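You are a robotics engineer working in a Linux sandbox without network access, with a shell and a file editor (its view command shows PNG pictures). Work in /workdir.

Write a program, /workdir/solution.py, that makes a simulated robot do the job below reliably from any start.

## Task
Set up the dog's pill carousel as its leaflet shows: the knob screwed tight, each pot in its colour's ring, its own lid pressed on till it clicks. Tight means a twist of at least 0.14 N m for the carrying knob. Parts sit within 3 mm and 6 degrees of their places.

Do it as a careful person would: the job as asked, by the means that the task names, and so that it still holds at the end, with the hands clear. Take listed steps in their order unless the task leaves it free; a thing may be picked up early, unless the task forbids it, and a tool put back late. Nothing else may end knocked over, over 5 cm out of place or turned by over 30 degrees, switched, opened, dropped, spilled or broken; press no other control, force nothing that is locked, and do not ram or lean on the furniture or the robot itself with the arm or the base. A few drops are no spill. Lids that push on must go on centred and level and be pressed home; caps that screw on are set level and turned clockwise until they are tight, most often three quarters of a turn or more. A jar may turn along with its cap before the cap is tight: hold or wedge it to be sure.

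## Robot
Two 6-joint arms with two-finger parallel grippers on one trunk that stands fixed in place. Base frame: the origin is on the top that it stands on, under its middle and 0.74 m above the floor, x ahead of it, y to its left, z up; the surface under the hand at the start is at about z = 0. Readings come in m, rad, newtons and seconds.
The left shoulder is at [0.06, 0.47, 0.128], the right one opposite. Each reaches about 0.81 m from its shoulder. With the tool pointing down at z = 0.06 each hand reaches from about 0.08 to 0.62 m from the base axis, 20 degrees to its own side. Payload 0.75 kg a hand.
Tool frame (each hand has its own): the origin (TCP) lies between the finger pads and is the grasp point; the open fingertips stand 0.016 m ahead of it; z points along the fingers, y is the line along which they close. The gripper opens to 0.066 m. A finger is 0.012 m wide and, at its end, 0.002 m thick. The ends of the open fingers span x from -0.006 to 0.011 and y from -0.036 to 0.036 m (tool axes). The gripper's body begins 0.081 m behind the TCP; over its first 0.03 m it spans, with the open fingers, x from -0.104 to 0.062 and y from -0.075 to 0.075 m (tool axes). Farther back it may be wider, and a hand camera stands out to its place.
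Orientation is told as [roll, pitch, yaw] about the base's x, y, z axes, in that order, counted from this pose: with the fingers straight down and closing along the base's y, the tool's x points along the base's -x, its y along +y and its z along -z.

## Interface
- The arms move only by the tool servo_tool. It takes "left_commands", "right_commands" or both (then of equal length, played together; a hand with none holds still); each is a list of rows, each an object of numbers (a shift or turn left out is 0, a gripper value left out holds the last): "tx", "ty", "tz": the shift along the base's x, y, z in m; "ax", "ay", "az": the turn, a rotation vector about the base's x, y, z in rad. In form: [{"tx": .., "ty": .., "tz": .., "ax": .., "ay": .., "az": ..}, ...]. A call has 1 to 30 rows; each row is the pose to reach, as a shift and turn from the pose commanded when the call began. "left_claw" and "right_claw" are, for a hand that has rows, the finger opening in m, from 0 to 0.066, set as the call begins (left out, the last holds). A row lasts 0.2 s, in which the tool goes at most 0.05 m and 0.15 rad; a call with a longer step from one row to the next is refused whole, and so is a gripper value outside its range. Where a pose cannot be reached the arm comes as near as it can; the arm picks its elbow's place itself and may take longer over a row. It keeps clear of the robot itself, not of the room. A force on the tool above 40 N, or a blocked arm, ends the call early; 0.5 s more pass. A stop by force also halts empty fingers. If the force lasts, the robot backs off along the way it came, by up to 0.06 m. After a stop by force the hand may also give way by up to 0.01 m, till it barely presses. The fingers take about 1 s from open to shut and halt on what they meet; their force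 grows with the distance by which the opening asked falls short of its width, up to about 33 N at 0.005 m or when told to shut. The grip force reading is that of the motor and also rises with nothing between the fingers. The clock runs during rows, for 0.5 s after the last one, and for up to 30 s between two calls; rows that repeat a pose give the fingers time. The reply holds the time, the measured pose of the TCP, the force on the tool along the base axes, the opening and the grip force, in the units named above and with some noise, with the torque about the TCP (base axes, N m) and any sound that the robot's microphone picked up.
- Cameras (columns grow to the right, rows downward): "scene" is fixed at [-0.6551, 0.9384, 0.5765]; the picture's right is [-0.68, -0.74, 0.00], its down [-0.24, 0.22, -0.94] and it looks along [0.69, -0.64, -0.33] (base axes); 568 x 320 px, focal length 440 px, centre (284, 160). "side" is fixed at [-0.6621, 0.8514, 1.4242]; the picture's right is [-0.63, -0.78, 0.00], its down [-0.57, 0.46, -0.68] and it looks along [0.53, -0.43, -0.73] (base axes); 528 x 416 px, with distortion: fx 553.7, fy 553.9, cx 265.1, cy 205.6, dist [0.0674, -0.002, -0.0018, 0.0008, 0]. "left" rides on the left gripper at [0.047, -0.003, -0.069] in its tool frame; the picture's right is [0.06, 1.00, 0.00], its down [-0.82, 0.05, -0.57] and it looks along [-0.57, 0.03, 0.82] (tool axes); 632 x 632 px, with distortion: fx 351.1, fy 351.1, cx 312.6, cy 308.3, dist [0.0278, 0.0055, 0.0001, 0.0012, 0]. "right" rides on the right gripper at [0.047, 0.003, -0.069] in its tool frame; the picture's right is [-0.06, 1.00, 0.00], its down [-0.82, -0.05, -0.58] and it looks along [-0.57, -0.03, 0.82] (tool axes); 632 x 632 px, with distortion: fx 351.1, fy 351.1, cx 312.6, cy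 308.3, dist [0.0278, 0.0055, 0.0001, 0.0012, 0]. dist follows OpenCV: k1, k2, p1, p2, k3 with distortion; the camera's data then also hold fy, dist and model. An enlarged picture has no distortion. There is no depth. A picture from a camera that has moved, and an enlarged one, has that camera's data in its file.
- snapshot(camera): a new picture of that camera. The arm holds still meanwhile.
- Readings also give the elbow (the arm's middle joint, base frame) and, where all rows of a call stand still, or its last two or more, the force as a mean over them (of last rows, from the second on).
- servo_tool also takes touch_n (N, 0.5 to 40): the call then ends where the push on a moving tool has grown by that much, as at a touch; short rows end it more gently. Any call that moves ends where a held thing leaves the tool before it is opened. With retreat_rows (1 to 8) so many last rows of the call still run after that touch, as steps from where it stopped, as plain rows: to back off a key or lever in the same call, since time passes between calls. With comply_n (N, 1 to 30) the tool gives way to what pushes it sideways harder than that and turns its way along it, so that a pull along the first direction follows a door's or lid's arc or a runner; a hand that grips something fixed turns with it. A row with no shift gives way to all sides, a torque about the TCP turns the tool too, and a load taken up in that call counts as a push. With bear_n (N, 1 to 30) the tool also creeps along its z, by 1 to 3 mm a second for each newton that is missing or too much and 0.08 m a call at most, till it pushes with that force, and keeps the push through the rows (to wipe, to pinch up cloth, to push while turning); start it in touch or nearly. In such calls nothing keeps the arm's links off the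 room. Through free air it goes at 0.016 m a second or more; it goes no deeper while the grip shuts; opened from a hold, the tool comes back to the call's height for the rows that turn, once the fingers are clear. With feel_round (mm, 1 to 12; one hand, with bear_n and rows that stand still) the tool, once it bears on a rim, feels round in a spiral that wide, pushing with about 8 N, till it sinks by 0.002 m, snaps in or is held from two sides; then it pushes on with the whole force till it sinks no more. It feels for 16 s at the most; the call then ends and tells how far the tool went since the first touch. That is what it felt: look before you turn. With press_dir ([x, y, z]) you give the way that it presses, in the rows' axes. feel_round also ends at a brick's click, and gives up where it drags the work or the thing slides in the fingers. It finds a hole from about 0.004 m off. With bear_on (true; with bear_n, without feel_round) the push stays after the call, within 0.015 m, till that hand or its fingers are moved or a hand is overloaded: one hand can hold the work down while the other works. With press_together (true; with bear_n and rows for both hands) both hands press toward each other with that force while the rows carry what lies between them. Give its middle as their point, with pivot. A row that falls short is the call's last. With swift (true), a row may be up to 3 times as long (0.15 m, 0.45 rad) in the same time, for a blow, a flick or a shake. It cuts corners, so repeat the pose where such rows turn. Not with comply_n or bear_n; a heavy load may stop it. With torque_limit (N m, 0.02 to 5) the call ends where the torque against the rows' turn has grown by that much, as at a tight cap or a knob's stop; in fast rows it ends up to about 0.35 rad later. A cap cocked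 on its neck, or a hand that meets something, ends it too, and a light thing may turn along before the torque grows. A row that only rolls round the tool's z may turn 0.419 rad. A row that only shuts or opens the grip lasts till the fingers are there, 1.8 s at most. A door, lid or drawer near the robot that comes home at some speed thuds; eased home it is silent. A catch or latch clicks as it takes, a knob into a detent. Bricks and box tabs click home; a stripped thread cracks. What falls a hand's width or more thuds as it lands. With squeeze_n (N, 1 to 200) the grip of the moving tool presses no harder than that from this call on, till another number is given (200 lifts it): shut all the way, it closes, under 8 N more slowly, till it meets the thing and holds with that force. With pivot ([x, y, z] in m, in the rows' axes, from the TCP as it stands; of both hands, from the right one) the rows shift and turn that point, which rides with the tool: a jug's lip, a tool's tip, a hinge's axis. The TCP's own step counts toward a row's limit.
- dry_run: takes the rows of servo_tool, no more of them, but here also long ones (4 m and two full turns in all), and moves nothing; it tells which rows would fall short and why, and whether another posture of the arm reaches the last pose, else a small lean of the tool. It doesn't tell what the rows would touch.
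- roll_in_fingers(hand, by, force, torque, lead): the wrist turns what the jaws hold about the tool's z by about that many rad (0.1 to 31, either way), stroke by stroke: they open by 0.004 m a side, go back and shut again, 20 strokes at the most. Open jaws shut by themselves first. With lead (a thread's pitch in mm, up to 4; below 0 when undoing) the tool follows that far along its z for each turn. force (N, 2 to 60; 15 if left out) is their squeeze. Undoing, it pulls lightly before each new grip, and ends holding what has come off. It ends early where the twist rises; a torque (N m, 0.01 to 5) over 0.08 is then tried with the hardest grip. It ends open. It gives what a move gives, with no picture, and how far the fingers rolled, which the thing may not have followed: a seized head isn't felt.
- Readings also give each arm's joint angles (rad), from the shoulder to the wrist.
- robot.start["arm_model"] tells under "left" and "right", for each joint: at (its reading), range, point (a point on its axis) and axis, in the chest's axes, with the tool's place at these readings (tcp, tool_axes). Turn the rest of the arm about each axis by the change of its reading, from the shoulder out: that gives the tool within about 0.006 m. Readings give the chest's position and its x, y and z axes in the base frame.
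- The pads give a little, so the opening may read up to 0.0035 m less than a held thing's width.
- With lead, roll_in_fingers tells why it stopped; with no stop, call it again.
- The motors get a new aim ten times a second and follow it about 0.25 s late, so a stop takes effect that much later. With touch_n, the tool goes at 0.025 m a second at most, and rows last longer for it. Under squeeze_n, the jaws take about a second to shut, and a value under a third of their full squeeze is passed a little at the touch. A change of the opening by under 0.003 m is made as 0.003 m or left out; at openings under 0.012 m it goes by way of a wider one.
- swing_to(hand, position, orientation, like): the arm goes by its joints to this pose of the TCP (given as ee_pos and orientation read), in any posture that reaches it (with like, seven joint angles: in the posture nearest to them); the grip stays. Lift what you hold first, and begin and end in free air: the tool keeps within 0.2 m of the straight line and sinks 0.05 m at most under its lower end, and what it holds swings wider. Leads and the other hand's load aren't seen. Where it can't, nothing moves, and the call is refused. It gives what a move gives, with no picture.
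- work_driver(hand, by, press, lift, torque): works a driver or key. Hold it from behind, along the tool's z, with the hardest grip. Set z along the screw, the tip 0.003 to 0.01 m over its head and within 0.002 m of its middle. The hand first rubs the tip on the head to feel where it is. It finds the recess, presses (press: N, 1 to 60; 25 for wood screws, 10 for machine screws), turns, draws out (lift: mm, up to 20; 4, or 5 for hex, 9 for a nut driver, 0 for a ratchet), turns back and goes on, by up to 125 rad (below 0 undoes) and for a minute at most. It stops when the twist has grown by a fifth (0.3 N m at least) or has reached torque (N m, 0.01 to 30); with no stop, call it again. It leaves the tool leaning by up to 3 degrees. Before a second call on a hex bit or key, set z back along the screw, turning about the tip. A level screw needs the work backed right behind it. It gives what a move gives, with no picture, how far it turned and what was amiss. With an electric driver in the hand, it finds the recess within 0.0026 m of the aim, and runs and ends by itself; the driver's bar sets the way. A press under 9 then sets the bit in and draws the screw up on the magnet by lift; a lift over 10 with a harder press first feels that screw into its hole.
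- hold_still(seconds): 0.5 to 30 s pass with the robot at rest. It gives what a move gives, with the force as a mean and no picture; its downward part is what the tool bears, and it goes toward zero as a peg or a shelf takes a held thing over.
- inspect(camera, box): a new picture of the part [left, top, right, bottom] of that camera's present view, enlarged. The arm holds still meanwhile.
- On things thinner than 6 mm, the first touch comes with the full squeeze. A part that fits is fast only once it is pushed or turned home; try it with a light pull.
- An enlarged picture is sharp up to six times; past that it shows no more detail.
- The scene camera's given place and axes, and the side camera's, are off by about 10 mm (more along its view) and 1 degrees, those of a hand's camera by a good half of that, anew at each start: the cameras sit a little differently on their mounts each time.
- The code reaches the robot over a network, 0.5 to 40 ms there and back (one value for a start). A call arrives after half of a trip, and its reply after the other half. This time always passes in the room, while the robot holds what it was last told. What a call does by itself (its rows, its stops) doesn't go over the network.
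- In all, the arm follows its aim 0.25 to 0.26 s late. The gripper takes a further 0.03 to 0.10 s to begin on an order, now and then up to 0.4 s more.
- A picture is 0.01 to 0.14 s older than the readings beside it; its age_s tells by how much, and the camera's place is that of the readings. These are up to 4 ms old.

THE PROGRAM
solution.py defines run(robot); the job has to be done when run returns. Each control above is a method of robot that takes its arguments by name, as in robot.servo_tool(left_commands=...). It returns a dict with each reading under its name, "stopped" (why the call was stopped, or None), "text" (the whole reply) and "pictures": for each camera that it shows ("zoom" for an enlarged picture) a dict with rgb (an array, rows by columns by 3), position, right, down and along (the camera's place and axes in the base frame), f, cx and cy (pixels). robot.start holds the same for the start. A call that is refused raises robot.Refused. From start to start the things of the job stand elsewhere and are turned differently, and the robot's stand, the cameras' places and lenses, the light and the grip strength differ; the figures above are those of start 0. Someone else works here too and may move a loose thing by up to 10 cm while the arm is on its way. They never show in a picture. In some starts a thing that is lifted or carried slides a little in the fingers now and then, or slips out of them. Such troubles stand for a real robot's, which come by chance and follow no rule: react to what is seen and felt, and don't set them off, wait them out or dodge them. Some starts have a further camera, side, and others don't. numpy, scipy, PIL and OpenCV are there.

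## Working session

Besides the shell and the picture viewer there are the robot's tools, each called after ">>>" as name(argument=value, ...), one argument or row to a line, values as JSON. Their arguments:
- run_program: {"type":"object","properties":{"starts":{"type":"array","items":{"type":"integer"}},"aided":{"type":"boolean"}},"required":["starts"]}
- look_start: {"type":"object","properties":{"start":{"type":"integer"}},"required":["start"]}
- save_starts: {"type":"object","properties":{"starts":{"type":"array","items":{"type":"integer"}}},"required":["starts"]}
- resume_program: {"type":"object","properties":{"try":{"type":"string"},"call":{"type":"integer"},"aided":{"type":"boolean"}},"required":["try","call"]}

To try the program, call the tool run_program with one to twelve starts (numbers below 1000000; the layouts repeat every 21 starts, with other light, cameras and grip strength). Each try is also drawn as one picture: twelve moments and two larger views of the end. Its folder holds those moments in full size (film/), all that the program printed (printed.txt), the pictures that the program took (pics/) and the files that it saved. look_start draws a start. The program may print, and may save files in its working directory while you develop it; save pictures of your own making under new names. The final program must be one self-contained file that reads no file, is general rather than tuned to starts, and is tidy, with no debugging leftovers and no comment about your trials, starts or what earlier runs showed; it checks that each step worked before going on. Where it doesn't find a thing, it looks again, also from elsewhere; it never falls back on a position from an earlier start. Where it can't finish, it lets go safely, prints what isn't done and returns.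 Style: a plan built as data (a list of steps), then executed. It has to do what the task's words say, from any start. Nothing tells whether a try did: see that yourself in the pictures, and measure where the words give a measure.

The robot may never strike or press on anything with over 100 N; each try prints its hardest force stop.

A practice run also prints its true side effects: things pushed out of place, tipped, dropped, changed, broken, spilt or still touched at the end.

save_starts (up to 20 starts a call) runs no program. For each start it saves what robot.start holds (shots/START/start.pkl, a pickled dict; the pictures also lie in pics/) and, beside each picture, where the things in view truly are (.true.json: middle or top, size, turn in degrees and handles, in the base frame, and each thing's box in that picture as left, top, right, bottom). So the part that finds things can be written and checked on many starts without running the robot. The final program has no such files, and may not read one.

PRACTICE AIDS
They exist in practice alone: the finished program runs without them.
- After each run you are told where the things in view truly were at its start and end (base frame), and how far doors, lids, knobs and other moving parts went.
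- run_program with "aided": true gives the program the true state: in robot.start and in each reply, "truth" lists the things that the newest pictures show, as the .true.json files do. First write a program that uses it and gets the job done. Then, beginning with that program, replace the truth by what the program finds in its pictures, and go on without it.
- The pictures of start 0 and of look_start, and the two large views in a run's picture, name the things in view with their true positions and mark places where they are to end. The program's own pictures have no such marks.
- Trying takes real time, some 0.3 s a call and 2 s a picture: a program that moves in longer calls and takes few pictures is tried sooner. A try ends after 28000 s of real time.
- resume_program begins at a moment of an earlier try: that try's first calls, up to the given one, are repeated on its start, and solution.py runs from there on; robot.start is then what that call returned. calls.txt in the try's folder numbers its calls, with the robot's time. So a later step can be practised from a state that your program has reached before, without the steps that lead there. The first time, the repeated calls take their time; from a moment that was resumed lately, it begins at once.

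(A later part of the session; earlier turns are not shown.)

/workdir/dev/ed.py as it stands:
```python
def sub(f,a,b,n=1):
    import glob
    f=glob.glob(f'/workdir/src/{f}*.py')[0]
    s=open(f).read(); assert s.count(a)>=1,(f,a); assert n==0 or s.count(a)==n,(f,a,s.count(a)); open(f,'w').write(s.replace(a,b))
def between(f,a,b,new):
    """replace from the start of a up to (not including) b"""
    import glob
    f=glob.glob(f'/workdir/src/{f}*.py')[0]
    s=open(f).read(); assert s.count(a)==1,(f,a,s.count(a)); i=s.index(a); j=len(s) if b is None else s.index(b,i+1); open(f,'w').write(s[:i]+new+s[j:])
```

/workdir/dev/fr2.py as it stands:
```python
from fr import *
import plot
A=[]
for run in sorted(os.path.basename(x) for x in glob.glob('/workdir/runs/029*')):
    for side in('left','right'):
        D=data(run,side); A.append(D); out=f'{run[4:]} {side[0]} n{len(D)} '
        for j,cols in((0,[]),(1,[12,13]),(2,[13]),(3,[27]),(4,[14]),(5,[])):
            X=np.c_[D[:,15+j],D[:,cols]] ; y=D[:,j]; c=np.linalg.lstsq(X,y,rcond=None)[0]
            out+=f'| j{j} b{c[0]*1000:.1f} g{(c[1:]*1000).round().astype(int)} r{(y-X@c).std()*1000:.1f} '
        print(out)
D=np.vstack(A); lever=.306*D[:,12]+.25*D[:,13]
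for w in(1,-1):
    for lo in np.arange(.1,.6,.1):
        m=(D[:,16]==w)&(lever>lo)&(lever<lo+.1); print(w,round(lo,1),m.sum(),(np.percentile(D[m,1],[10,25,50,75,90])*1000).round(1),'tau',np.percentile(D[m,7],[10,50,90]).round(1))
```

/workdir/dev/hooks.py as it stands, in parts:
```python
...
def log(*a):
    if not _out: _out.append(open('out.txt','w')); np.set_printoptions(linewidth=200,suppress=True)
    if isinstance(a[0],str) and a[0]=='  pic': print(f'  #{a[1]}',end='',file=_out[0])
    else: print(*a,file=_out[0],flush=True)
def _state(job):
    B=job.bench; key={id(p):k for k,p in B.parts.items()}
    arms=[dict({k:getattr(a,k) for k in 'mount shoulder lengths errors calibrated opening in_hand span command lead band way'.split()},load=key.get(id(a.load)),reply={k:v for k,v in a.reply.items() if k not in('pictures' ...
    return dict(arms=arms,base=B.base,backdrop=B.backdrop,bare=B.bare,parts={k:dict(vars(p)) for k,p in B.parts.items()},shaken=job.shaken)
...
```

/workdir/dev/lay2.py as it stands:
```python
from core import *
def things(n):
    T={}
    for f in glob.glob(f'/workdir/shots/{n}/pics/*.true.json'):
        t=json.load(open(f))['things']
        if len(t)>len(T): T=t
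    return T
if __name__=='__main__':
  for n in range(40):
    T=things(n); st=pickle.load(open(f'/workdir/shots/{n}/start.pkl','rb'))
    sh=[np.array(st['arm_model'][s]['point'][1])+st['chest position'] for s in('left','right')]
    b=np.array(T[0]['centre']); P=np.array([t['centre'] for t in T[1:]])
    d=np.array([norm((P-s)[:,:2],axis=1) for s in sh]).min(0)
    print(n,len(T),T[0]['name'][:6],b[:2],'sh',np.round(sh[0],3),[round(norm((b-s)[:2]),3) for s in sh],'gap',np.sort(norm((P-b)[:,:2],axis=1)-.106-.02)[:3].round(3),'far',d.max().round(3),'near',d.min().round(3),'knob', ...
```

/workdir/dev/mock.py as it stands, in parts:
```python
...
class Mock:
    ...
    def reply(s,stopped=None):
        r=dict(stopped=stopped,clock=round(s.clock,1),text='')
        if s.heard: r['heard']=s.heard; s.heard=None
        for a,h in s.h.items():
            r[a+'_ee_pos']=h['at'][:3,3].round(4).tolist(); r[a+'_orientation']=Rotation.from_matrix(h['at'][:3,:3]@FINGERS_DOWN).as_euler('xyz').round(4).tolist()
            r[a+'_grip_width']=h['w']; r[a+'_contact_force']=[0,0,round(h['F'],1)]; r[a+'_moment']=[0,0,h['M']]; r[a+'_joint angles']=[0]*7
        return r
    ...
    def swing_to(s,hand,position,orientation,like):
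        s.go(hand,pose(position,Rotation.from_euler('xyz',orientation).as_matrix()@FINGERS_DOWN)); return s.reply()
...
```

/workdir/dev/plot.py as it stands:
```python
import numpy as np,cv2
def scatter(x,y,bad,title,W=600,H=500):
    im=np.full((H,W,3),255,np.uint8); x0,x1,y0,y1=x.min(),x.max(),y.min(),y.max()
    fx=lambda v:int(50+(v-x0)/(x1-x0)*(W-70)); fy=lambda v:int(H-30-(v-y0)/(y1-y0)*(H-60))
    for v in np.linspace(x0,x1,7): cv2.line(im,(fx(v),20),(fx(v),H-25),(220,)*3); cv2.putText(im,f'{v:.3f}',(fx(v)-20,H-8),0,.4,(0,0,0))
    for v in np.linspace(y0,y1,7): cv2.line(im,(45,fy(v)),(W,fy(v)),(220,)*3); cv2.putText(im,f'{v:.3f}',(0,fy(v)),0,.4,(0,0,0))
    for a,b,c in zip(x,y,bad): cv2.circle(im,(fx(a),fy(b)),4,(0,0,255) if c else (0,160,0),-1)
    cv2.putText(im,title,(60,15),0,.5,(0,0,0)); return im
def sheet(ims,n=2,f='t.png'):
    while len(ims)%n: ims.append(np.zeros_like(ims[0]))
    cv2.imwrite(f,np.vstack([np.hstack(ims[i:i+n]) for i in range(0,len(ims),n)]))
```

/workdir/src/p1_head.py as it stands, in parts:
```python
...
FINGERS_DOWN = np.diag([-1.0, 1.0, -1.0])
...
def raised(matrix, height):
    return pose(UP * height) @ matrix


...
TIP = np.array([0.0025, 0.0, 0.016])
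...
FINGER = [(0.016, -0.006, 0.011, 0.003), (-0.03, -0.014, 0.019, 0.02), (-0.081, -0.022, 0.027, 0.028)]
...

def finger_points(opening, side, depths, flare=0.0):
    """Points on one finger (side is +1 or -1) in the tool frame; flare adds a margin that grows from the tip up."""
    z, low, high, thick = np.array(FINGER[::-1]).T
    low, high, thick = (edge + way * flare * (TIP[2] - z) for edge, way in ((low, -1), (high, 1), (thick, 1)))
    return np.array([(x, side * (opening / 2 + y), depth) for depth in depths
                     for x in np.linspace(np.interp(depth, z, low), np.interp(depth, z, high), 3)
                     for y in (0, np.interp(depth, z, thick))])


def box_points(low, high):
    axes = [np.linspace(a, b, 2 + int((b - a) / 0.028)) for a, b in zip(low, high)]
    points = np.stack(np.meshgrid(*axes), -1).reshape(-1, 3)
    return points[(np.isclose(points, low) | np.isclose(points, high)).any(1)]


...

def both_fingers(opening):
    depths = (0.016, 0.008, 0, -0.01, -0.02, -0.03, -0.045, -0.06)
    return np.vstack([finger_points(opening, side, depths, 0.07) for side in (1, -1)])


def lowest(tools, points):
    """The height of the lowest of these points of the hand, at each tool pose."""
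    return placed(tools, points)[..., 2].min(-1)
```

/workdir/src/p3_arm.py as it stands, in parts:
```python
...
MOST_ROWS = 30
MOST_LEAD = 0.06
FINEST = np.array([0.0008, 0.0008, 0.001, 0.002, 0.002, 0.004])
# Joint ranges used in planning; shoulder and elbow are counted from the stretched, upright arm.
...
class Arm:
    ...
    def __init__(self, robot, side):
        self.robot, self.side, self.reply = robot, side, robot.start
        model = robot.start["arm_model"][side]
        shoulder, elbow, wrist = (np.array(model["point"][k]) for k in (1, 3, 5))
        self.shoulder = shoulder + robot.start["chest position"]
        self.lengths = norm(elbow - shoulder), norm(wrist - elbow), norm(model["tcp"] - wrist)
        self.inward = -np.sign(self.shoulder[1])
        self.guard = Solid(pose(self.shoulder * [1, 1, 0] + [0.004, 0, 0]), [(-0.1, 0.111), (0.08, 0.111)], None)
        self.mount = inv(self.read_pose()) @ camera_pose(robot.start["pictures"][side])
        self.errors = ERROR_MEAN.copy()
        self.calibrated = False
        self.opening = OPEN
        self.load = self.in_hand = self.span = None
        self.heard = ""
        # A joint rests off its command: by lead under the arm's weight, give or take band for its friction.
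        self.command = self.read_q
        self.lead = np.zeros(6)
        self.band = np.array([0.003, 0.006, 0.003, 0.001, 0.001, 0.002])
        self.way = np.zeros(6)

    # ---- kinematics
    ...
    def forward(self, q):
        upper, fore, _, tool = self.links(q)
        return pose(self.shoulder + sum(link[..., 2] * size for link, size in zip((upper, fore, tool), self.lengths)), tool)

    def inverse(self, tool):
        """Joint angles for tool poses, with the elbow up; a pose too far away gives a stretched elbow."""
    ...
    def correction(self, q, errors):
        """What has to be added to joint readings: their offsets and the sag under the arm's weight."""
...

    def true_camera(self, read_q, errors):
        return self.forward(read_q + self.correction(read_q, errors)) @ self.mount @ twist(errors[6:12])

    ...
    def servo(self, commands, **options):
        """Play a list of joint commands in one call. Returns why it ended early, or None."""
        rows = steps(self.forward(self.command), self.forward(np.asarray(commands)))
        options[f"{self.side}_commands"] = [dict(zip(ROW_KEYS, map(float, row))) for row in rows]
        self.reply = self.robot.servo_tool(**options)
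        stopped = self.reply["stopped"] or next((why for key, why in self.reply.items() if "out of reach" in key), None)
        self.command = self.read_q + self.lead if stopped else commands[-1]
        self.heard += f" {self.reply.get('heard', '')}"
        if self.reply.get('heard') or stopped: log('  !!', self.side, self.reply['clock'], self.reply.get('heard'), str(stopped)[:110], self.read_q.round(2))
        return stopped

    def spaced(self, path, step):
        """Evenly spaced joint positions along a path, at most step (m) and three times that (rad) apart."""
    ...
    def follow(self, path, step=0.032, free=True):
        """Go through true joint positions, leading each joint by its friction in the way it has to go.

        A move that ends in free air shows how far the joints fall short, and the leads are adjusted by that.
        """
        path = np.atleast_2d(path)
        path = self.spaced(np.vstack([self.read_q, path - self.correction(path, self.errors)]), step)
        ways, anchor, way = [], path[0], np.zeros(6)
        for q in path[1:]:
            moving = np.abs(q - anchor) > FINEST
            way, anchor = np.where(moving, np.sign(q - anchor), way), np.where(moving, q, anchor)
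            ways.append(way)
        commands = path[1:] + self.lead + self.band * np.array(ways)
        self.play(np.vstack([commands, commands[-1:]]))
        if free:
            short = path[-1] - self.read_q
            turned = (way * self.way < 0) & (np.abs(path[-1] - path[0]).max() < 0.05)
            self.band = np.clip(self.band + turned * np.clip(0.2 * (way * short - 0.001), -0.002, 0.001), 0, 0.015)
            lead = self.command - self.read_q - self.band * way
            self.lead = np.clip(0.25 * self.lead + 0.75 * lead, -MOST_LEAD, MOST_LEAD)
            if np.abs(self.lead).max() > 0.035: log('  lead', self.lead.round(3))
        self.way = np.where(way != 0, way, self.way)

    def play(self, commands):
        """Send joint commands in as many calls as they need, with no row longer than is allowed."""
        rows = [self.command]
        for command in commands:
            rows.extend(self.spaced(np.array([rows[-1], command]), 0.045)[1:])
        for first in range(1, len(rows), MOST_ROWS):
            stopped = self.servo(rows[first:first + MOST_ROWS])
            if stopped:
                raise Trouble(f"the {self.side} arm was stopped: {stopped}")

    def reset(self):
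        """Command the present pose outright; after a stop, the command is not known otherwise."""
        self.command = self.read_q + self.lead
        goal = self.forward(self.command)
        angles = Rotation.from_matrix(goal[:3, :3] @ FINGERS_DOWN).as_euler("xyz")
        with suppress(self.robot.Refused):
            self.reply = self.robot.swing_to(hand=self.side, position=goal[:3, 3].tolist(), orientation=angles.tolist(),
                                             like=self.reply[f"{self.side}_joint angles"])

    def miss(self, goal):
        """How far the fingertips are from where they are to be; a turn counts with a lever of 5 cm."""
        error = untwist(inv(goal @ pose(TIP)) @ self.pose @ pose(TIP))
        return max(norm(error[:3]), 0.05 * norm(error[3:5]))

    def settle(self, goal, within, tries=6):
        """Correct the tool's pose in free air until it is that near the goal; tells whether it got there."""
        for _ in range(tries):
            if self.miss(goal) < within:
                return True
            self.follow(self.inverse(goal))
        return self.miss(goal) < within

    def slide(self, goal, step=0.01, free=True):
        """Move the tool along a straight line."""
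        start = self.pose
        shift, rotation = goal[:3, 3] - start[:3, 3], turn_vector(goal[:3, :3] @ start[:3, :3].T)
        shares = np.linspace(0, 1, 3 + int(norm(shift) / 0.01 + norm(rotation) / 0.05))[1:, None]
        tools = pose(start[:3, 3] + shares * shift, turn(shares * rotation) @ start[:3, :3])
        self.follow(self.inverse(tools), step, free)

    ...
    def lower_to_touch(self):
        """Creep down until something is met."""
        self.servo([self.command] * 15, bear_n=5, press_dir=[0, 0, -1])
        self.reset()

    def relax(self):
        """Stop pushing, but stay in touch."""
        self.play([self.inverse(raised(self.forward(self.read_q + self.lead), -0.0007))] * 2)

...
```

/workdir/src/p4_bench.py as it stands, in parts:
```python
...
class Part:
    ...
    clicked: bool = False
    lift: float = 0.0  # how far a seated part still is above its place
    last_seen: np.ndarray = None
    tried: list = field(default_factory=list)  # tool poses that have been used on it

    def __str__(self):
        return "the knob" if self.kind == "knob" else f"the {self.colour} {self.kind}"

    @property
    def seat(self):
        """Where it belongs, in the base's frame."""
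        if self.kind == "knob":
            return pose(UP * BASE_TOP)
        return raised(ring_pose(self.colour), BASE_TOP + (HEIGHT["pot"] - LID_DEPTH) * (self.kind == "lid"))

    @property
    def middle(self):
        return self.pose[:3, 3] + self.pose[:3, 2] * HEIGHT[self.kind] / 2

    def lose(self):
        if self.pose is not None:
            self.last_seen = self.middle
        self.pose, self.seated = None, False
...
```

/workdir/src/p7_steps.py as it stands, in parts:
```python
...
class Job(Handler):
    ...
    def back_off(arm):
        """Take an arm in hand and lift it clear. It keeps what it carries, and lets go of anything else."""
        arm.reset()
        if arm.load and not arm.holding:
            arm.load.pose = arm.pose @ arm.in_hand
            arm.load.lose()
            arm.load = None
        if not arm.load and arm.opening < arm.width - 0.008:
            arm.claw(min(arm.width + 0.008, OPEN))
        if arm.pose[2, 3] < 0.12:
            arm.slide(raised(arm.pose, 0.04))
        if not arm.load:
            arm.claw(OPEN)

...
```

```bash
cd /workdir/dev; cat core.py; cat mock.py; cat ins.py
```

```text
import glob,pickle,time,os
_log=[None]
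def log(*a):
    if os.path.basename(os.getcwd()) in('dev','workdir'): print(*a); return
    if _log[0] is None: _log[0]=open('out.txt','w')
    print(*a,file=_log[0],flush=True)
for _f in sorted(glob.glob('/workdir/src/p*.py')): exec(compile(open(_f).read(),_f,'exec'))
_log0=log; exec(open('/workdir/dev/hooks.py').read())
if os.path.basename(os.getcwd()) in('dev','workdir'): log=_log0; _calls[0]=-1
np.set_printoptions(linewidth=200,suppress=True)
import json
def loadpic(f):
    p=json.load(open(f[:-4]+'.json')); p['rgb']=cv2.imread(f)[:,:,::-1].copy(); return p
class Replay:
    def __init__(s,n): s.start=pickle.load(open(f'/workdir/shots/{n}/start.pkl','rb')) if os.path.exists(f'/workdir/shots/{n}') else None
    def snapshot(s,camera): return {'pictures':{camera:s.pic}}
def overlay(v,solids,col=(0,255,255),im=None,k=1):
    if im is None: im=cv2.resize((v.image*255).astype(np.uint8),None,fx=k,fy=k,interpolation=cv2.INTER_CUBIC)
    for s in solids:
        p,_=v.outline(s)
        if len(p): cv2.polylines(im,[((v.pixels(p)*k+(k-1)/2)*16).round().astype(np.int32)],True,col,1,cv2.LINE_AA,4)
    return im
def states(run):
    out=[]
    with open(f'/workdir/runs/{run}/states.pkl','rb') as f:
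        while True:
            try: out.append(pickle.load(f))
            except Exception: return out
def startof(run): return int(run.split('start')[1].split('_')[0])
def job_at(run,s):
    R=Job(Replay(startof(run) if startof(run)<100 else startof(run)%21)); _restore(R,s)
    return R
def picfile(run,call):
    import pp
    return next(f for n,t,f in pp.pics(run)[1] if n==call)
def replay(run,call):
    """(job, arm, view) as they were at the picture of that call"""
    n,side,s=next(x for x in states(run) if x[0]==call and x[1] in('left','right'))
    R=job_at(run,s); arm=R.arms[side=='right']; arm.robot.pic=loadpic(picfile(run,call))
    return R,arm,arm.look()
def rep(arm,tag=''):
    r=arm.reply; s=arm.side
    log(' ',tag,'t',r['clock'],'p',(arm.pose[:3,3]*1000).round(1),'F',r[s+'_contact_force'],'M',r[s+'_moment'],'w',arm.width,r['stopped'],r.get('heard'))
def resumed(robot,run,call):
    """rebuild the controller at a resumed moment (a STEP line's call number)"""
    s=[x for x in states(run) if x[0]==call][-1][2]
    R=job_at(run,s); _calls[0]=0; _jobs[:]=[R]
    for a in R.arms: a.robot=_Counted(robot); a.reply=robot.start if a.side+'_ee_pos' in robot.start else a.reply
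    return R
"""mock.py START [fault rate] [seed]: run the plan on a crude kinematic stand-in, to shake out Python errors"""
import sys
from core import *
from lay2 import things
RGB=dict(red=(200,30,30),orange=(225,105,25),yellow=(220,190,40),green=(40,150,60),blue=(40,90,200),purple=(120,55,180),pink=(225,125,175),white=(222,222,218),grey=(100,102,106))
class Mock:
    class Refused(Exception): pass
    def __init__(s,n,rate=0,seed=0):
        s.start=pickle.load(open(f'/workdir/shots/{n}/start.pkl','rb')); T=things(n); s.rate=rate; s.rng=np.random.default_rng(seed)
        s.k={a:Arm(s,a) for a in('left','right')}; s.B=B=Bench([a.shoulder for a in s.k.values()])
        B.base=pose(np.array(T[0]['centre'])*[1,1,0],about(2,np.radians(T[0]['yaw'])))
        for p,t in zip(B.parts.values(),T[1:]):
            c=np.array(t['centre']); p.pose=pose(c*[1,1,0]) if p.kind!='knob' else lying('knob',c,np.radians(t['yaw']))
        s.h={a:dict(cmd=k.read_pose(),at=k.read_pose(),w=OPEN,held=None,F=0.,M=0.) for a,k in s.k.items()}; s.clock=0; s.heard=None
    def reply(s,stopped=None):
        r=dict(stopped=stopped,clock=round(s.clock,1),text='')
        if s.heard: r['heard']=s.heard; s.heard=None
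        for a,h in s.h.items():
            r[a+'_ee_pos']=h['at'][:3,3].round(4).tolist(); r[a+'_orientation']=Rotation.from_matrix(h['at'][:3,:3]@FINGERS_DOWN).as_euler('xyz').round(4).tolist()
            r[a+'_grip_width']=h['w']; r[a+'_contact_force']=[0,0,round(h['F'],1)]; r[a+'_moment']=[0,0,h['M']]; r[a+'_joint angles']=[0]*7
        return r
    def floor(s,p):
        B=s.B; seat=B.base@p.seat; off=norm((p.pose-seat)[:2,3])
        if tilt(p.pose)<.2 and off<.003: return seat[2,3]+dict(pot=0,lid=0 if p.clicked else .002,knob=p.lift if p.seated else .0073)[p.kind],True
        if tilt(p.pose)<.2 and off<.03: return seat[2,3]+ENTRY[p.kind],False
        return resting(p.kind,p.pose)[2,3],False
    def go(s,a,T):
        h=s.h[a]; h['cmd']=T; p=h['held']; push=0; before=h['at']
        k=s.k[a]; q=k.inverse(T); fr=np.array([.002,.004,.002,.001,.001,.002]); h['q']=q=np.clip(h.get('q',q),q-fr,q+fr); T=k.forward(q)
        J=(steps(T,k.forward(q+1e-5*np.eye(6)))/1e-5)[:,2] if k.reaches(T) else np.ones(6); give=J/JOINT_STIFFNESS; K=1/(J@give)
        if p:
            z,on=s.floor(p); inside=on and p.pose[2,3]<(s.B.base@p.seat)[2,3]+ENTRY[p.kind]-.001; was=p.pose
            p.pose=T@h['rel']
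            if inside and p.pose[2,3]<(s.B.base@p.seat)[2,3]+ENTRY[p.kind]:
                p.pose=pose(np.r_[was[:2,3],p.pose[2,3]],swing(p.pose[:3,2],UP)@p.pose[:3,:3]); T=p.pose@inv(h['rel'])
            z,on=s.floor(p)
            if p.kind=='knob' and on and p.pose[2,3]<z+.001:
                d=-turn_vector(T[:3,:3]@before[:3,:3].T)[2]
                if not p.seated: p.lift=.0073
                p.seated=True
                if d>1e-4:
                    p.lift-=d*PITCH/6.283; h['M']=.08+max(0,-p.lift)/PITCH*6.283*3; z=BASE_TOP+p.lift
            push=max(z-p.pose[2,3],0)
            if p.kind=='lid' and on and push*K>17 and not p.clicked: p.clicked=True; s.heard='snap'; push-=.002
        elif h['w']<.01:
            tip=placed(T,TIP[None])[0]
            for q in s.B.parts.values():
                if q.kind=='lid' and norm((tip-q.middle)[:2])<.02:
                    push=max(q.pose[2,3]+HEIGHT['lid']-tip[2],0)
                    if q.seated and not q.clicked and push*K>17: q.clicked=True; q.lift=0; s.heard='snap'; s.B.move_base(s.B.base); push-=.002
            for c in COLOURS:
                d=(tip-(s.B.base@ring_pose(c))[:3,3])*[1,1,0]
                if tip[2]<RING_TOP and .012<norm(d)<.03 and s.inring==c: s.B.move_base(pose(d-.012*unit(d))@s.B.base)
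                elif tip[2]<RING_TOP and norm(d)<.012: s.inring=c
        h['at']=raised(T,push); h['F']=push*K
        if p: p.pose=h['at']@h['rel']
    inring=None
    def claw(s,a,w):
        h=s.h[a]; p=h['held']
        if p and w>h['w']+.002:
            z,on=s.floor(p); h['held']=None; h['M']=0; h['F']=0
            if on and p.pose[2,3]<z+.004:
                p.seated=True; p.lift=max(z-(s.B.base@p.seat)[2,3],0); s.B.move_base(s.B.base)
            else: p.seated=False; p.pose=resting(p.kind,p.pose)
        if w<h['w'] and not h['held']:
            for p in s.B.parts.values():
                pad=placed(inv(p.pose)@h['at'],PAD[None])[0]
                if norm(pad[:2])<.012 and -.004<pad[2]<HEIGHT[p.kind]+.002:
                    span=HOLDS['shaft' if p.kind=='knob' and pad[2]<.052 else p.kind][1]
                    if w<span<h['w']+.002:
                        h['held']=p; h['rel']=inv(h['at'])@p.pose; w=span-.0015
                        if p.kind!='knob': p.seated=False
                        break
        h['w']=w
    def fault(s,a,far):
        h=s.h[a]; p=h['held']; g=s.rng
        if not far or g.random()>s.rate: return
        if p and not p.seated:
            if g.random()<.5:
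                h['rel']=pose([g.normal(0,.002),0,g.uniform(0,.003)])@h['rel']; log('\n>>> slide',p)
            else:
                m=p.middle+np.r_[g.normal(0,.01,2),0]
                for _ in range(200):
                    if min(distance_to(x,m*[1,1,0]+UP*.01) for x in s.B.solids([p]))>(.05 if p.kind=='knob' else .032): break
                    m=m+np.r_[g.normal(0,.02,2),0]
                how=g.choice(['up','side','over']) if p.kind!='knob' else 'side'
                if how=='side' and p.kind=='lid' or how=='over' and p.kind=='lid': how='up'
                p.pose=resting(p.kind,centred(p.kind,m,np.eye(3) if how=='up' else FINGERS_DOWN)) if how!='side' else lying(p.kind,m,g.uniform(0,6.3))
                h['held']=None; h['w']=0.; s.heard='thud'; log('\n>>> drop',p,how,m.round(3))
        elif g.random()<.25:
            loose=[q for q in s.B.parts.values() if not q.seated and all(x['held'] is not q for x in s.h.values())]
            q=loose[g.integers(len(loose))] if loose and g.random()<.8 else None
            for _ in range(100):
                d=about(2,g.uniform(0,6.3))@[g.uniform(.03,.09),0,0]
                if q is None:
                    c=s.B.base[:3,3]+d
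                    if all(distance_to(x,c+UP*.01)>.115 for x in s.B.loose()) and .25<c[0]<.46: s.B.move_base(pose(d)@s.B.base@pose(rotation=about(2,g.normal(0,.3)))); log('\n>>> base moved',d.round(3)); break
                elif min(distance_to(x,q.middle+d) for x in s.B.solids([q])+s.B.fixtures)>(.06 if q.kind=='knob' else .04) and .08<(q.middle+d)[0]<.52: q.pose=pose(d)@q.pose; log('\n>>> moved',q,d.round(3)); break
    def servo_tool(s,left_commands=None,right_commands=None,left_claw=None,right_claw=None,torque_limit=None,bear_n=None,**o):
        a='left' if left_commands else 'right'; rows=left_commands or right_commands; h=s.h[a]; T0=h['cmd']
        R=np.array([[r[k] for k in ROW_KEYS] for r in rows]); assert 1<=len(R)<=30 and np.isfinite(R).all()
        Ts=pose(T0[:3,3]+R[:,:3],turn(R[:,3:])@T0[:3,:3]); d=untwist(inv(np.r_[T0[None],Ts[:-1]])@Ts)
        if norm(d[:,:3],axis=1).max()>.05 or (norm(d[:,3:],axis=1)>np.where(norm(d[:,3:5],axis=1)<.003,.419,.15)).any(): raise s.Refused(f'long row {d.round(3)}')
        w=left_claw if a=='left' else right_claw
        if w is not None: assert 0<=w<=.066; s.claw(a,w)
        M0=h['M']
        for i,T in enumerate(Ts):
            s.clock+=.2; s.go(a,T)
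            if i==5: s.fault(a,norm(R[-1,:3])>.08)
            if torque_limit and h['M']-M0>torque_limit: return s.reply('the torque grew')
        if bear_n:
            for _ in range(80):
                if h['F']<bear_n: s.go(a,raised(h['cmd'],-.001))
            if 'feel_round' not in o: h['cmd']=h['at']; return s.reply('borne')
        s.clock+=.5
        return s.reply()
    def swing_to(s,hand,position,orientation,like):
        s.go(hand,pose(position,Rotation.from_euler('xyz',orientation).as_matrix()@FINGERS_DOWN)); return s.reply()
    def snapshot(s,camera):
        p=dict(s.start['pictures'][camera]); C=s.h[camera]['at']@s.k[camera].mount
        p.update(position=C[:3,3],right=C[:3,0],down=C[:3,1],along=C[:3,2]); v=View.__new__(View); v.pose=C
        v.focal=np.array([p['f'],p['fy']]); v.centre=np.array([p['cx'],p['cy']]); v.distortion=np.array(p['dist'])
        im=np.full((1264,1264,3),(190,190,195),np.uint8); eye=C[:3,3]
        def fill(pts,c):
            l=v.local(pts); l=l[l[:,2]>.01]
            if len(l)>2: cv2.fillConvexPoly(im,cv2.convexHull(((v.distort(l)*2+.5)*8).round().astype(np.int32)),[int(x) for x in c],cv2.LINE_8,3)
        for x in np.arange(-.3,.65,.05):
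            for y in np.arange(-1,1,.05): fill(np.array([[x+i,y+j,0] for i in(0,.051) for j in(0,.051)]),(175,125,80))
        B=s.B; fill(placed(B.base,rim_points(DISC,120)),RGB['white']); items=[]
        for c in COLOURS: items.append((B.base@ring_pose(c),0,'ring',c,None))
        for q in B.parts.values(): items.append((q.pose,dict(pot=1,lid=2,knob=1)[q.kind],q.kind,q.colour,q))
        held=[h['held'] for h in s.h.values()]
        for T,o,kind,c,q in sorted(items,key=lambda i:(i[1]>0,i[4] in held and i[4] is not None and i[0][2,3]>.07,-round(norm((i[0][:3,3]-eye)[:2]),2),i[1])):
            col=np.array(RGB[c])
            if kind=='ring': fill(placed(T,rim_points(RING,60)),col*.8); fill(placed(T,rim_points([(RING_TOP,.0218)],60)),col); fill(placed(T,rim_points([(RING_TOP,.0185)],60)),col*.5); continue
            face=(eye-T[:3,3])@T[:3,2]>HEIGHT[kind]/2
            for pr in SHAPES[kind]:
                if kind=='pot' and q.seated: pr=[(.012,.018)]+pr[2:]
                fill(placed(T,rim_points(pr,60)),col*dict(pot=.92,lid=1.05,knob=1)[kind])
            if kind!='knob' and (kind=='pot')==face: fill(placed(T,rim_points([(HEIGHT[kind]*face,.015)],60)),col*.45)
        for side in(1,-1): fill(placed(s.h[camera]['at'],finger_points(s.h[camera]['w'],side,np.linspace(.016,-.081,12))),(12,12,12))
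        p['rgb']=cv2.resize(im,(632,632),interpolation=cv2.INTER_AREA); s.last=p['rgb']
        return dict(s.reply(),pictures={camera:p})
if __name__=='__main__':
    a=sys.argv; M=Mock(int(a[1]),float(a[2]) if len(a)>2 else 0,int(a[3]) if len(a)>3 else 0); t0=time.time()
    import core; core.log=log=lambda *x: None if isinstance(x[0],str) and x[0]=='  pic' else print(*x,flush=True)
    core._run(M)
    print('RESULT',a[1:],[str(p) for p in M.B.parts.values() if not(p.seated and p.lift<.001)],round(M.clock),round(time.time()-t0))
import sys,re,glob,numpy as np
num=lambda s:[float(x) for x in re.findall(r'-?\d+\.?\d*',s)]
for r in sys.argv[1:]:
  for f in sorted(glob.glob(f'/workdir/runs/{r}*/out.txt')):
    print(f.split('/')[-2]); cur=None
    for l in open(f):
        l=re.sub(r'#\d+','',l).strip()
        m=re.match(r'the (.*) direct (\w+) ([\d.]+) lean ([\d.]+) .* q \[\[.*\], \[(.*)\]\]',l)
        if m:
            if cur: print(cur)
            q=num(m[5]); cur=f' {m[1]:11}{m[2][0]} c{float(m[3]):.1f} l{float(m[4]):.2f} e{q[2]:.2f}|'
        elif cur:
            k=l.split(' ')[0]
            if k in('enter','rest','felt','over','step'):
                v=num(l.split(']')[0]); cur+=f' {k[0]}{np.hypot(v[0],v[1]):.1f}/{v[2]:.0f}'
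            elif k=='press': last=num(l)[0]; cur+=f' p{last:.0f}'
            elif 'snap' in l: cur+='*'
            elif k=='TROUBLE': cur+=' TROUBLE'
            elif k=='SLID': cur+=' SLID'
            elif k=='STEP' and 'check' in l: print(cur); cur=None
    if cur: print(cur)
```

```bash
cd /workdir/dev; python fr2.py 2>&1 | cut -c1-200; cat fr.py
```

```text
start23 l n26 | j0 b2.2 g[] r2.4 | j1 b9.1 g[-17  -9] r4.4 | j2 b5.9 g[-11] r6.0 | j3 b-0.3 g[68] r2.4 | j4 b2.9 g[33] r3.7 | j5 b3.7 g[] r3.8 
start23 r n39 | j0 b3.1 g[] r2.8 | j1 b6.9 g[-11 -11] r4.3 | j2 b8.1 g[-11] r4.3 | j3 b1.6 g[62] r2.7 | j4 b0.9 g[25] r3.1 | j5 b3.8 g[] r4.5 
start24 l n47 | j0 b1.9 g[] r3.0 | j1 b10.5 g[-12 -13] r4.0 | j2 b6.7 g[-14] r6.1 | j3 b0.7 g[76] r2.9 | j4 b0.3 g[35] r4.6 | j5 b1.8 g[] r5.4 
start24 r n39 | j0 b4.3 g[] r3.5 | j1 b6.9 g[-14  -9] r3.7 | j2 b4.8 g[-10] r5.4 | j3 b0.8 g[60] r3.6 | j4 b0.8 g[34] r4.4 | j5 b3.7 g[] r5.2 
start30 l n26 | j0 b4.1 g[] r2.9 | j1 b8.9 g[ -6 -11] r4.2 | j2 b7.0 g[-12] r3.7 | j3 b0.7 g[96] r2.5 | j4 b0.8 g[19] r3.6 | j5 b6.0 g[] r4.6 
start30 r n34 | j0 b3.5 g[] r2.2 | j1 b10.3 g[-20 -11] r5.3 | j2 b6.6 g[-8] r7.1 | j3 b0.8 g[51] r2.6 | j4 b2.0 g[33] r4.5 | j5 b3.5 g[] r4.3 
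start31 l n47 | j0 b3.9 g[] r2.4 | j1 b10.5 g[ -9 -11] r4.2 | j2 b5.1 g[-15] r4.9 | j3 b1.5 g[55] r4.5 | j4 b0.4 g[29] r4.2 | j5 b3.2 g[] r4.8 
start31 r n24 | j0 b3.4 g[] r2.4 | j1 b7.0 g[-12 -10] r4.5 | j2 b7.1 g[-11] r4.7 | j3 b-1.1 g[29] r5.1 | j4 b1.5 g[41] r3.0 | j5 b3.2 g[] r6.7 
start34 l n18 | j0 b4.5 g[] r3.1 | j1 b7.7 g[ -6 -11] r6.0 | j2 b8.1 g[-13] r9.9 | j3 b-1.1 g[48] r6.7 | j4 b3.0 g[20] r6.0 | j5 b3.4 g[] r7.0 
start34 r n31 | j0 b5.0 g[] r3.6 | j1 b8.6 g[-12 -10] r3.4 | j2 b6.7 g[-10] r4.2 | j3 b1.4 g[51] r4.4 | j4 b1.9 g[36] r3.7 | j5 b3.9 g[] r4.7 
start37 l n30 | j0 b5.1 g[] r2.2 | j1 b10.4 g[-14 -12] r4.7 | j2 b5.8 g[-12] r7.3 | j3 b0.5 g[42] r2.8 | j4 b-0.1 g[10] r4.3 | j5 b2.2 g[] r5.0 
start37 r n34 | j0 b2.7 g[] r2.5 | j1 b7.3 g[-14 -10] r4.3 | j2 b5.0 g[-9] r7.1 | j3 b1.4 g[57] r2.6 | j4 b2.2 g[41] r5.0 | j5 b4.5 g[] r3.8 
start39 l n18 | j0 b5.5 g[] r3.2 | j1 b10.2 g[-13 -11] r4.0 | j2 b9.5 g[-9] r4.7 | j3 b0.2 g[92] r3.2 | j4 b2.4 g[45] r4.2 | j5 b4.8 g[] r5.2 
start39 r n42 | j0 b4.1 g[] r2.6 | j1 b9.2 g[-11 -12] r3.9 | j2 b6.9 g[-11] r6.2 | j3 b1.1 g[43] r1.8 | j4 b1.4 g[40] r4.2 | j5 b4.0 g[] r3.5 
start41 l n18 | j0 b5.4 g[] r2.6 | j1 b10.1 g[-16 -11] r3.9 | j2 b5.6 g[-13] r7.8 | j3 b0.8 g[52] r3.0 | j4 b-1.6 g[24] r5.2 | j5 b-0.3 g[] r6.0 
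start41 r n35 | j0 b4.7 g[] r2.3 | j1 b7.6 g[-12 -11] r3.0 | j2 b7.5 g[-9] r5.8 | j3 b-0.1 g[67] r3.9 | j4 b2.0 g[13] r3.2 | j5 b4.8 g[] r5.6 
1 0.1 14 [-6.3 -4.9 -2.2  0.   2.9] tau [-0.1  0.2  0.5]
1 0.2 109 [-7.9 -5.5 -3.7 -1.2  0.8] tau [-0.4 -0.1  0.6]
1 0.3 88 [-9.  -7.7 -5.3 -3.1  0.2] tau [-0.4  0.1  1.2]
1 0.4 85 [-15.2 -12.   -9.6  -5.9  -4.1] tau [-0.6  0.1  1. ]
1 0.5 34 [-19.5 -17.4 -12.2  -6.8  -4.6] tau [-1.1 -0.2  0.8]
-1 0.1 11 [-15.8 -14.3 -12.  -10.7  -7.8] tau [-0.5 -0.2  0. ]
-1 0.2 68 [-21.7 -19.8 -16.9 -14.5 -12.6] tau [-0.6 -0.1  0.2]
-1 0.3 45 [-31.  -28.6 -25.8 -23.7 -19.9] tau [-1.  -0.4  0.1]
-1 0.4 35 [-39.6 -33.9 -30.4 -25.5 -21.6] tau [-1.1 -0.3  0.5]
-1 0.5 19 [-38.7 -35.1 -29.2 -26.5 -23.9] tau [-1.4 -0.1  0.6]
import sys
from core import *
from core import _restore
def data(run,side):
    R=Job(Replay(startof(run)%21)); a=R.arms[side=='right']; rows=[]
    txt=open(f'/workdir/runs/{run}/out.txt').read(); import re
    m=re.search(r'(!! %s|felt)'%side,txt); lim=int(re.findall(r'#(\d+)',txt[:m.start()])[-1]) if m else 9999
    for n,tag,s in states(run):
        if tag==side and 5<n<lim:
            _restore(R,s); q=a.read_q; felt=np.r_[a.reply[side+'_contact_force'],a.reply[side+'_moment']]
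            J=steps(a.forward(q),a.forward(q+1e-5*np.eye(6)))/1e-5
            u,f,w,t=a.links(q); L=a.lengths
            g=np.array([np.sin(q[1]),np.sin(q[1]+q[2]),J[4,2]])
            rows.append(np.r_[a.command-q,-J@felt,g,a.way,q,J[3,2]])
    return np.array(rows)
if __name__=='__main__':
  for run in sorted(os.path.basename(x) for x in glob.glob('/workdir/runs/029*')):
    for side in('left','right'):
        D=data(run,side); out=f'{run[4:]} {side[0]} n{len(D)} '
        for j,cols in((0,[]),(1,[12,13]),(2,[13]),(4,[14])):
            X=np.c_[D[:,6+j],D[:,cols]] ; y=D[:,j]; c=np.linalg.lstsq(X,y,rcond=None)[0]
            fr=D[:,6+j]*D[:,15+j]
            out+=f'| j{j} K{1/c[0]:.0f} g{(c[1:]*1000).round().astype(int)} rms{(y-X@c).std()*1000:.1f} f{np.percentile(fr,[25,50,90]).round(1)}'
        print(out)
```

```bash
cd /workdir/dev; python ins.py 029_start24 029_start41 029_start30 029_start31 | cut -c1-190
```

```text
029_start24
 knob       r c0.0 l0.00 e1.13| o0.6/25 o1.3/16 e1.4/10 r0.6/8
 red pot    r c0.8 l0.00 e1.04| o1.5/26 o0.3/15 e1.4/11 r1.7/-0
 orange pot r c0.8 l0.00 e1.33| o1.5/24 o1.2/16 e1.8/11 r1.1/0
 yellow pot r c0.8 l0.00 e1.51| o0.9/24 o0.5/15 e0.3/6 r0.5/1
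 green pot  r c0.8 l0.00 e1.46| o1.7/24 o0.7/15 e0.4/6 r0.4/-0
 blue pot   l c1.0 l0.00 e0.67| o2.0/24 o0.5/14 e0.3/10 r0.1/1
 purple pot l c0.9 l0.00 e0.72| o0.6/26 o0.4/15 e0.3/7 r1.2/1
 pink pot   r c0.9 l0.00 e0.84| o0.9/24 o0.2/15 e0.6/11 r0.7/11 f1.0/-1 r1.0/-1
 red lid    r c0.5 l0.00 e1.02| o0.7/22 o0.4/12 e0.7/7 r0.6/2 p12 p16* p20
 orange lid r c0.9 l0.08 e1.36| o1.7/19 o0.5/12 e1.4/8 r1.6/2 p12 p16* p20
 yellow lid r c0.5 l0.00 e1.49| o0.9/22 o0.1/12 e0.2/4 r0.5/2 p12 p16* p20
 green lid  r c0.5 l0.00 e1.44| o2.0/21 o0.4/12 e1.6/7 r1.1/1 p12 p16 p20* p24
 blue lid   r c0.7 l0.00 e1.20| o0.7/20 o0.2/12 e2.1/9 r0.4/9 f0.6/1 r0.8/1 p12 p16* p20
 purple lid r c0.6 l0.00 e0.91| o0.3/18 o0.5/10 e0.8/8 r1.5/6 f3.5/1 r1.0/0 p12 p16 p20* p24
 pink lid   r c2.0 l0.00 e0.81| o20.2/10 TROUBLE
 pink lid   r c2.1 l0.00 e0.82| o0.9/20 o1.5/14 e0.8/6 r0.7/6 f3.6/0 r1.5/0 p12 p16* p20 p6 p10 p14 TROUBLE
029_start41
 knob       r c0.4 l0.00 e0.60| o1.8/22 o0.6/13 e1.1/8 r0.5/8
 red pot    r c2.0 l0.24 e0.74| o0.8/25 o0.9/15 e2.5/11 r3.9/11 f1.7/-0 r2.1/-0
 orange pot r c0.9 l0.00 e0.71| o1.4/24 o0.4/15 e0.6/8 r0.9/-0
 yellow pot r c0.8 l0.00 e1.07| o1.1/27 o0.5/14 e1.3/10 r0.6/0
 green pot  r c0.8 l0.00 e1.15| o0.5/24 o0.2/15 e0.8/6 r0.1/-0
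 blue pot   r c1.5 l0.16 e0.98| o1.3/24 o0.7/15 e0.2/7 r0.6/0
 purple pot l c1.5 l0.16 e0.74| o1.4/23 o1.5/14 e0.4/9 r1.5/1
 pink pot   l c2.5 l0.32 e0.73| o2.0/22 o0.9/15 e0.8/8 r0.2/-0
 red lid    r c1.6 l0.24 e0.72| o0.2/19 o0.6/13 e0.7/5 r2.2/1* p12
 orange lid r c0.7 l0.00 e0.68| o0.8/23 o0.4/12 e1.2/6 r1.6/1 p12 p16* p20
 yellow lid r c0.7 l0.00 e1.05| o1.3/22 o0.4/12 e0.1/4 r0.6/2 p12 p16* p20
 green lid  r c1.2 l0.16 e1.00| o0.4/22 o0.5/12 e2.2/4 r1.5/1 p12 p16* p20
 blue lid   r c0.5 l0.00 e0.92| o0.4/19 o0.2/13 e2.0/9 r0.8/2 p12 p16 p20* p24
 purple lid r c1.1 l0.16 e0.75| o1.4/19 SLID o0.5/12 e1.4/7 r1.0/1 p12 p16 p20* p24
 pink lid   r c3.2 l0.24 e0.58| o1.0/22 o0.4/12 e2.6/9 r6.7/10 f6.2/4 r6.6/4 SLID o0.5/12 e1.5/6 r4.6/6 f12.7/-3 r13.7/-3 p12 p16 p20 p10 TROUBLE p10 p16 p22 p27 TROUBLE TROUBLE
 pink lid   l c6.2 l0.48 e0.99| TROUBLE TROUBLE
029_start30
 knob       l c0.0 l0.00 e1.01| o1.3/25 o0.2/15 e0.6/7 r0.5/7
 red pot    l c0.8 l0.00 e1.34| o0.5/24 o0.6/14 e1.1/10 r0.7/0
 orange pot r c1.3 l0.08 e0.76| o0.7/22 o0.6/16 e1.3/11 r0.6/1
 yellow pot l c0.9 l0.00 e0.74| o0.9/21 o1.5/14 e0.2/7 r0.4/1
 green pot  l c1.1 l0.00 e0.70| SLID o0.6/23 o0.4/14 e0.3/7 r0.6/1
 blue pot   l c0.8 l0.00 e0.94| o1.5/22 o0.7/15 e1.4/11 r1.1/11 f0.9/0 r1.2/-0
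 purple pot l c0.8 l0.00 e1.26| o1.3/26 o0.2/15 e0.3/5 r0.7/0
 pink pot   l c0.8 l0.00 e1.43| o0.9/22 o0.2/15 e0.6/6 r0.5/0
 red lid    l c1.0 l0.16 e1.44| o0.6/22 o0.8/11 e2.2/10 r2.2/10 f0.8/2 r1.3/2 p12 p16* p20
 orange lid r c1.1 l0.00 e0.58| o0.7/21 o0.6/12 e0.4/8 r0.6/9* f1.8/-0 r1.9/0
 yellow lid r c0.5 l0.00 e0.98| o1.5/23 o0.5/10 e0.5/8 r1.9/2 p12 p16* p20
 green lid  r c0.5 l0.00 e1.25| o0.9/23 o0.7/11 e1.2/7 r0.6/2 p12* p16
 blue lid   r c0.5 l0.00 e1.28| SLID o1.6/22 o0.8/12 e0.7/8 r1.2/2 p12 p16* p20
 purple lid l c0.5 l0.00 e1.22| o1.1/22 o0.1/12 e2.3/7 r1.9/4* f3.1/-2 r3.0/-2
 pink lid   r c2.3 l0.00 e0.66| o0.2/23 o0.3/13 e0.0/4 r1.1/2 p12 p16 p20* p24
029_start31
 knob       r c0.0 l0.00 e1.36| TROUBLE
 knob       r c0.0 l0.00 e1.36| SLID o1.9/26 o0.5/15 e0.9/8 r0.9/8
 red pot    r c1.7 l0.16 e1.46| o0.6/24 o0.4/15 e1.8/10 r0.4/0
 orange pot r c1.0 l0.00 e1.67| o1.0/26 o0.2/16 e0.3/7 r0.3/0
 yellow pot r c1.9 l0.24 e1.92| o1.3/26 o0.2/15 e0.3/6 r0.1/0
 green pot  l c0.8 l0.00 e0.74| o1.0/22 o0.4/15 e0.9/10 r0.4/0
 blue pot   r c0.9 l0.00 e1.30| o0.1/24 o0.5/15 e1.9/11 r0.6/0
 purple pot l c0.8 l0.00 e1.07| o1.4/24 o0.8/14 e1.1/10 r0.7/-0
 pink pot   l c0.8 l0.00 e0.79| o0.5/24 o0.5/13 e0.6/10 r0.6/0
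 red lid    r c1.4 l0.16 e1.35| SLID o1.0/20 o0.7/12 e1.0/5 r0.7/2 p12* p16
 orange lid r c0.5 l0.00 e1.65| o0.9/23 o0.6/11 e1.1/3 r0.8/1 p12 p16* p20
 yellow lid r c0.5 l0.00 e1.71| o0.4/20 o0.7/11 e1.0/8 r1.1/1 p12* p16
 green lid  r c0.6 l0.00 e1.56| o1.3/23 o0.8/12 e1.0/3 r0.7/1 p12 p16 p20* p24
 blue lid   r c0.6 l0.00 e1.32| o1.6/21 o0.4/12 e0.2/4 r0.6/2 p12 p16* p20
 purple lid r c0.6 l0.00 e1.15| o1.7/21 o0.4/13 e1.3/3 r1.3/1 p12* p16
 pink lid   r c2.7 l0.24 e1.26| o0.7/21 o1.3/11 e2.6/11 r2.8/9 f3.9/3 r4.5/3 p12 p16 p20 p24 p10* p16
```

```bash
cd /workdir/dev; cat > e30.py <<'EOF'
from ed import *
# --- friction model and resync
sub('p3','''        # A joint rests off its command: by lead under the arm's weight, give or take band for its friction.
        self.command = self.read_q
        self.lead = np.zeros(6)
        self.band = np.array([0.003, 0.006, 0.003, 0.001, 0.001, 0.002])
        self.way = np.zeros(6)
''','''        self.command, self.adrift = self.read_q, True
        # A joint rests off its command by a bias, give or take a band for its friction in the way it last went.
        self.bias, self.band, self.way = np.zeros(6), FRICTION, np.zeros(6)
''')
sub('p3','''MOST_LEAD = 0.06
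''','''MOST_BIAS = 0.05
FRICTION = np.array([0.003, 0.008, 0.005, 0.001, 0.001, 0.002])
''')
sub('p3','''    def true_camera(self, read_q, errors):''','''    def lead(self, q, way=0):
        """How far commands have to lead the joints: for the arm's weight, and for friction in the way they go."""
        forearm = np.sin(q[..., 1] + q[..., 2])
        lever = self.lengths[0] * np.sin(q[..., 1]) + self.lengths[1] * forearm
        lead = np.zeros(q.shape) + self.band * way
        lead[..., 1] = (2.5 * lead[..., 1] - 0.044) * lever
        lead[..., 2] -= 0.011 * forearm
        return lead + self.bias

    def true_camera(self, read_q, errors):''')
sub('p3','''    @property
    def pose(self):''','''    @property
    def poise(self):
        """The command that would hold the arm where it is, with no push."""
        return self.read_q + self.lead(self.read_q)

    @property
    def pose(self):''')
sub('p3','''        self.command = self.read_q + self.lead if stopped else commands[-1]
''','''        self.command = commands[-1]
        if stopped or "bear_n" in options:
            self.command, self.adrift = self.poise, True
''')
between('p3','''        path = np.atleast_2d(path)
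''','''    def play(self''','''        self.anchor()
        path = np.atleast_2d(path)
        path = self.spaced(np.vstack([self.read_q, path - self.correction(path, self.errors)]), step)
        ways, last, way = [], path[0], np.zeros(6)
        for q in path[1:]:
            moving = np.abs(q - last) > FINEST
            way, last = np.where(moving, np.sign(q - last), way), np.where(moving, q, last)
            ways.append(way)
        commands = path[1:] + self.lead(path[1:], np.array(ways))
        self.play(np.vstack([commands, commands[-1:]]))
        if free:
            short = path[-1] - self.read_q
            turned = (way * self.way < 0) & (np.abs(path[-1] - path[0]).max() < 0.05)
            self.band = np.clip(self.band + turned * np.clip(0.2 * (way * short - 0.001), -0.002, 0.001), 0, 0.015)
            self.bias = np.clip(self.bias + 0.75 * (self.command - self.read_q - self.lead(path[-1], way)), -MOST_BIAS, MOST_BIAS)
            if np.abs(self.bias).max() > 0.025: log('  bias', self.bias.round(3))
        self.way = np.where(way != 0, way, self.way)

''')
between('p3','''    def reset(self):''','''    def miss(self''','''    def anchor(self):
        """After a stop the robot's command is not known, so command the present pose outright."""
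        if self.adrift:
            command = self.poise
            goal = self.forward(command)
            angles = Rotation.from_matrix(goal[:3, :3] @ FINGERS_DOWN).as_euler("xyz")
            with suppress(self.robot.Refused):
                self.reply = self.robot.swing_to(hand=self.side, position=goal[:3, 3].tolist(), orientation=angles.tolist(),
                                                 like=self.reply[f"{self.side}_joint angles"])
                self.command, self.adrift = command, False
            log('  anchor', self.adrift, self.reply.get('stopped'), ((self.poise - command) * 1000).round(1))

''')
between('p3','''    def settle(self''','''    def slide(self''','''    def settle(self, goal, within, tries=6):
        """Correct the tool's pose in free air until it is that near the goal.

        It always arrives from above, so that friction acts alike each time and the joints are free to go on down.
        """
        for _ in range(tries):
            if self.miss(goal) < within and self.way[1] > 0:
                return
            self.follow(self.inverse(np.array([raised(goal, 0.007), goal])), 0.005)
            log('    settle', ((self.pose - goal)[:3, 3] * 1000).round(1), round(self.miss(goal) * 1000, 1))

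''')
sub('p3','''bear_n=5, press_dir=[0, 0, -1])
        self.reset()
''','''bear_n=5, press_dir=[0, 0, -1])
''')
sub('p3','''        self.play([self.inverse(raised(self.forward(self.read_q + self.lead), -0.0007))] * 2)''','''        self.anchor()
        self.play([self.inverse(raised(self.forward(self.poise), -0.0007))] * 2)''')
sub('p7','''        arm.reset()
''','''        arm.adrift = True
        arm.anchor()
''')
# --- fingers
between('p1','def finger_points(','def box_points','''def finger_points(opening, side, depths, margins=0.0):
    """Points on one finger (side is +1 or -1) at these depths in the tool frame, with a margin at each."""
    z, *sizes = np.array(FINGER[::-1]).T
    low, high, thick = (np.interp(depths, z, size) + way * margins for size, way in zip(sizes, (-1, 1, 1)))
    return np.array([(x, side * (opening / 2 + y), depth) for depth, a, b, c in zip(depths, low, high, thick)
                     for x, y in [(a, 0), (b, 0), (a, c / 2), (b, c / 2), *((x, c) for x in np.linspace(a, b, 4))]])


''')
between('p1','def both_fingers(','def lowest','''def both_fingers(opening):
    """Points on both fingers, with a margin that grows from the tips up."""
    up = np.array([0, 0.008, 0.016, 0.026, 0.036, 0.046, 0.056, 0.066, 0.078])
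    return np.vstack([finger_points(opening, side, TIP[2] - up, np.minimum(0.06 * up + 1.6 * up ** 2, 0.008)) for side in (1, -1)])


''')
EOF
python e30.py; sed -i 's/command lead band way/command bias band way adrift/' hooks.py; grep -n "reset\|\.lead\b\|MOST_LEAD" ../src/*.py; cat k3.py | head -30
```

```text
../src/p3_arm.py:108:        return self.read_q + self.lead(self.read_q)
../src/p3_arm.py:183:        commands = path[1:] + self.lead(path[1:], np.array(ways))
../src/p3_arm.py:189:            self.bias = np.clip(self.bias + 0.75 * (self.command - self.read_q - self.lead(path[-1], way)), -MOST_BIAS, MOST_BIAS)
from core import *
from lay2 import things
def world(n):
    R=Job(Replay(n)); T=things(n); B=R.bench
    B.base=pose(np.array(T[0]['centre'])*[1,1,0],about(2,np.radians(T[0]['yaw']))); B.backdrop[:]=0.66
    for p,t in zip(B.parts.values(),T[1:]):
        p.pose=pose(np.array(t['centre'])*[1,1,0]) if p.kind!='knob' else None
    return R,T
if __name__=='__main__':
  R,T=world(3); B=R.bench; k=B.parts['knob','grey']; arm=R.arms[1]
  for yaw in np.arange(0,6.28,.39):
    k.pose=lying('knob',np.array(T[-1]['centre']),yaw)
    out=[]
    for lean,pen in RIGHTING_LEANS:
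        picks=k.pose@SPINS[::18]@grip_on('knob',lean); out.append(R.cost(arm,picks,OPEN,k).min())
    print(round(yaw,2),np.round(out,1))
```

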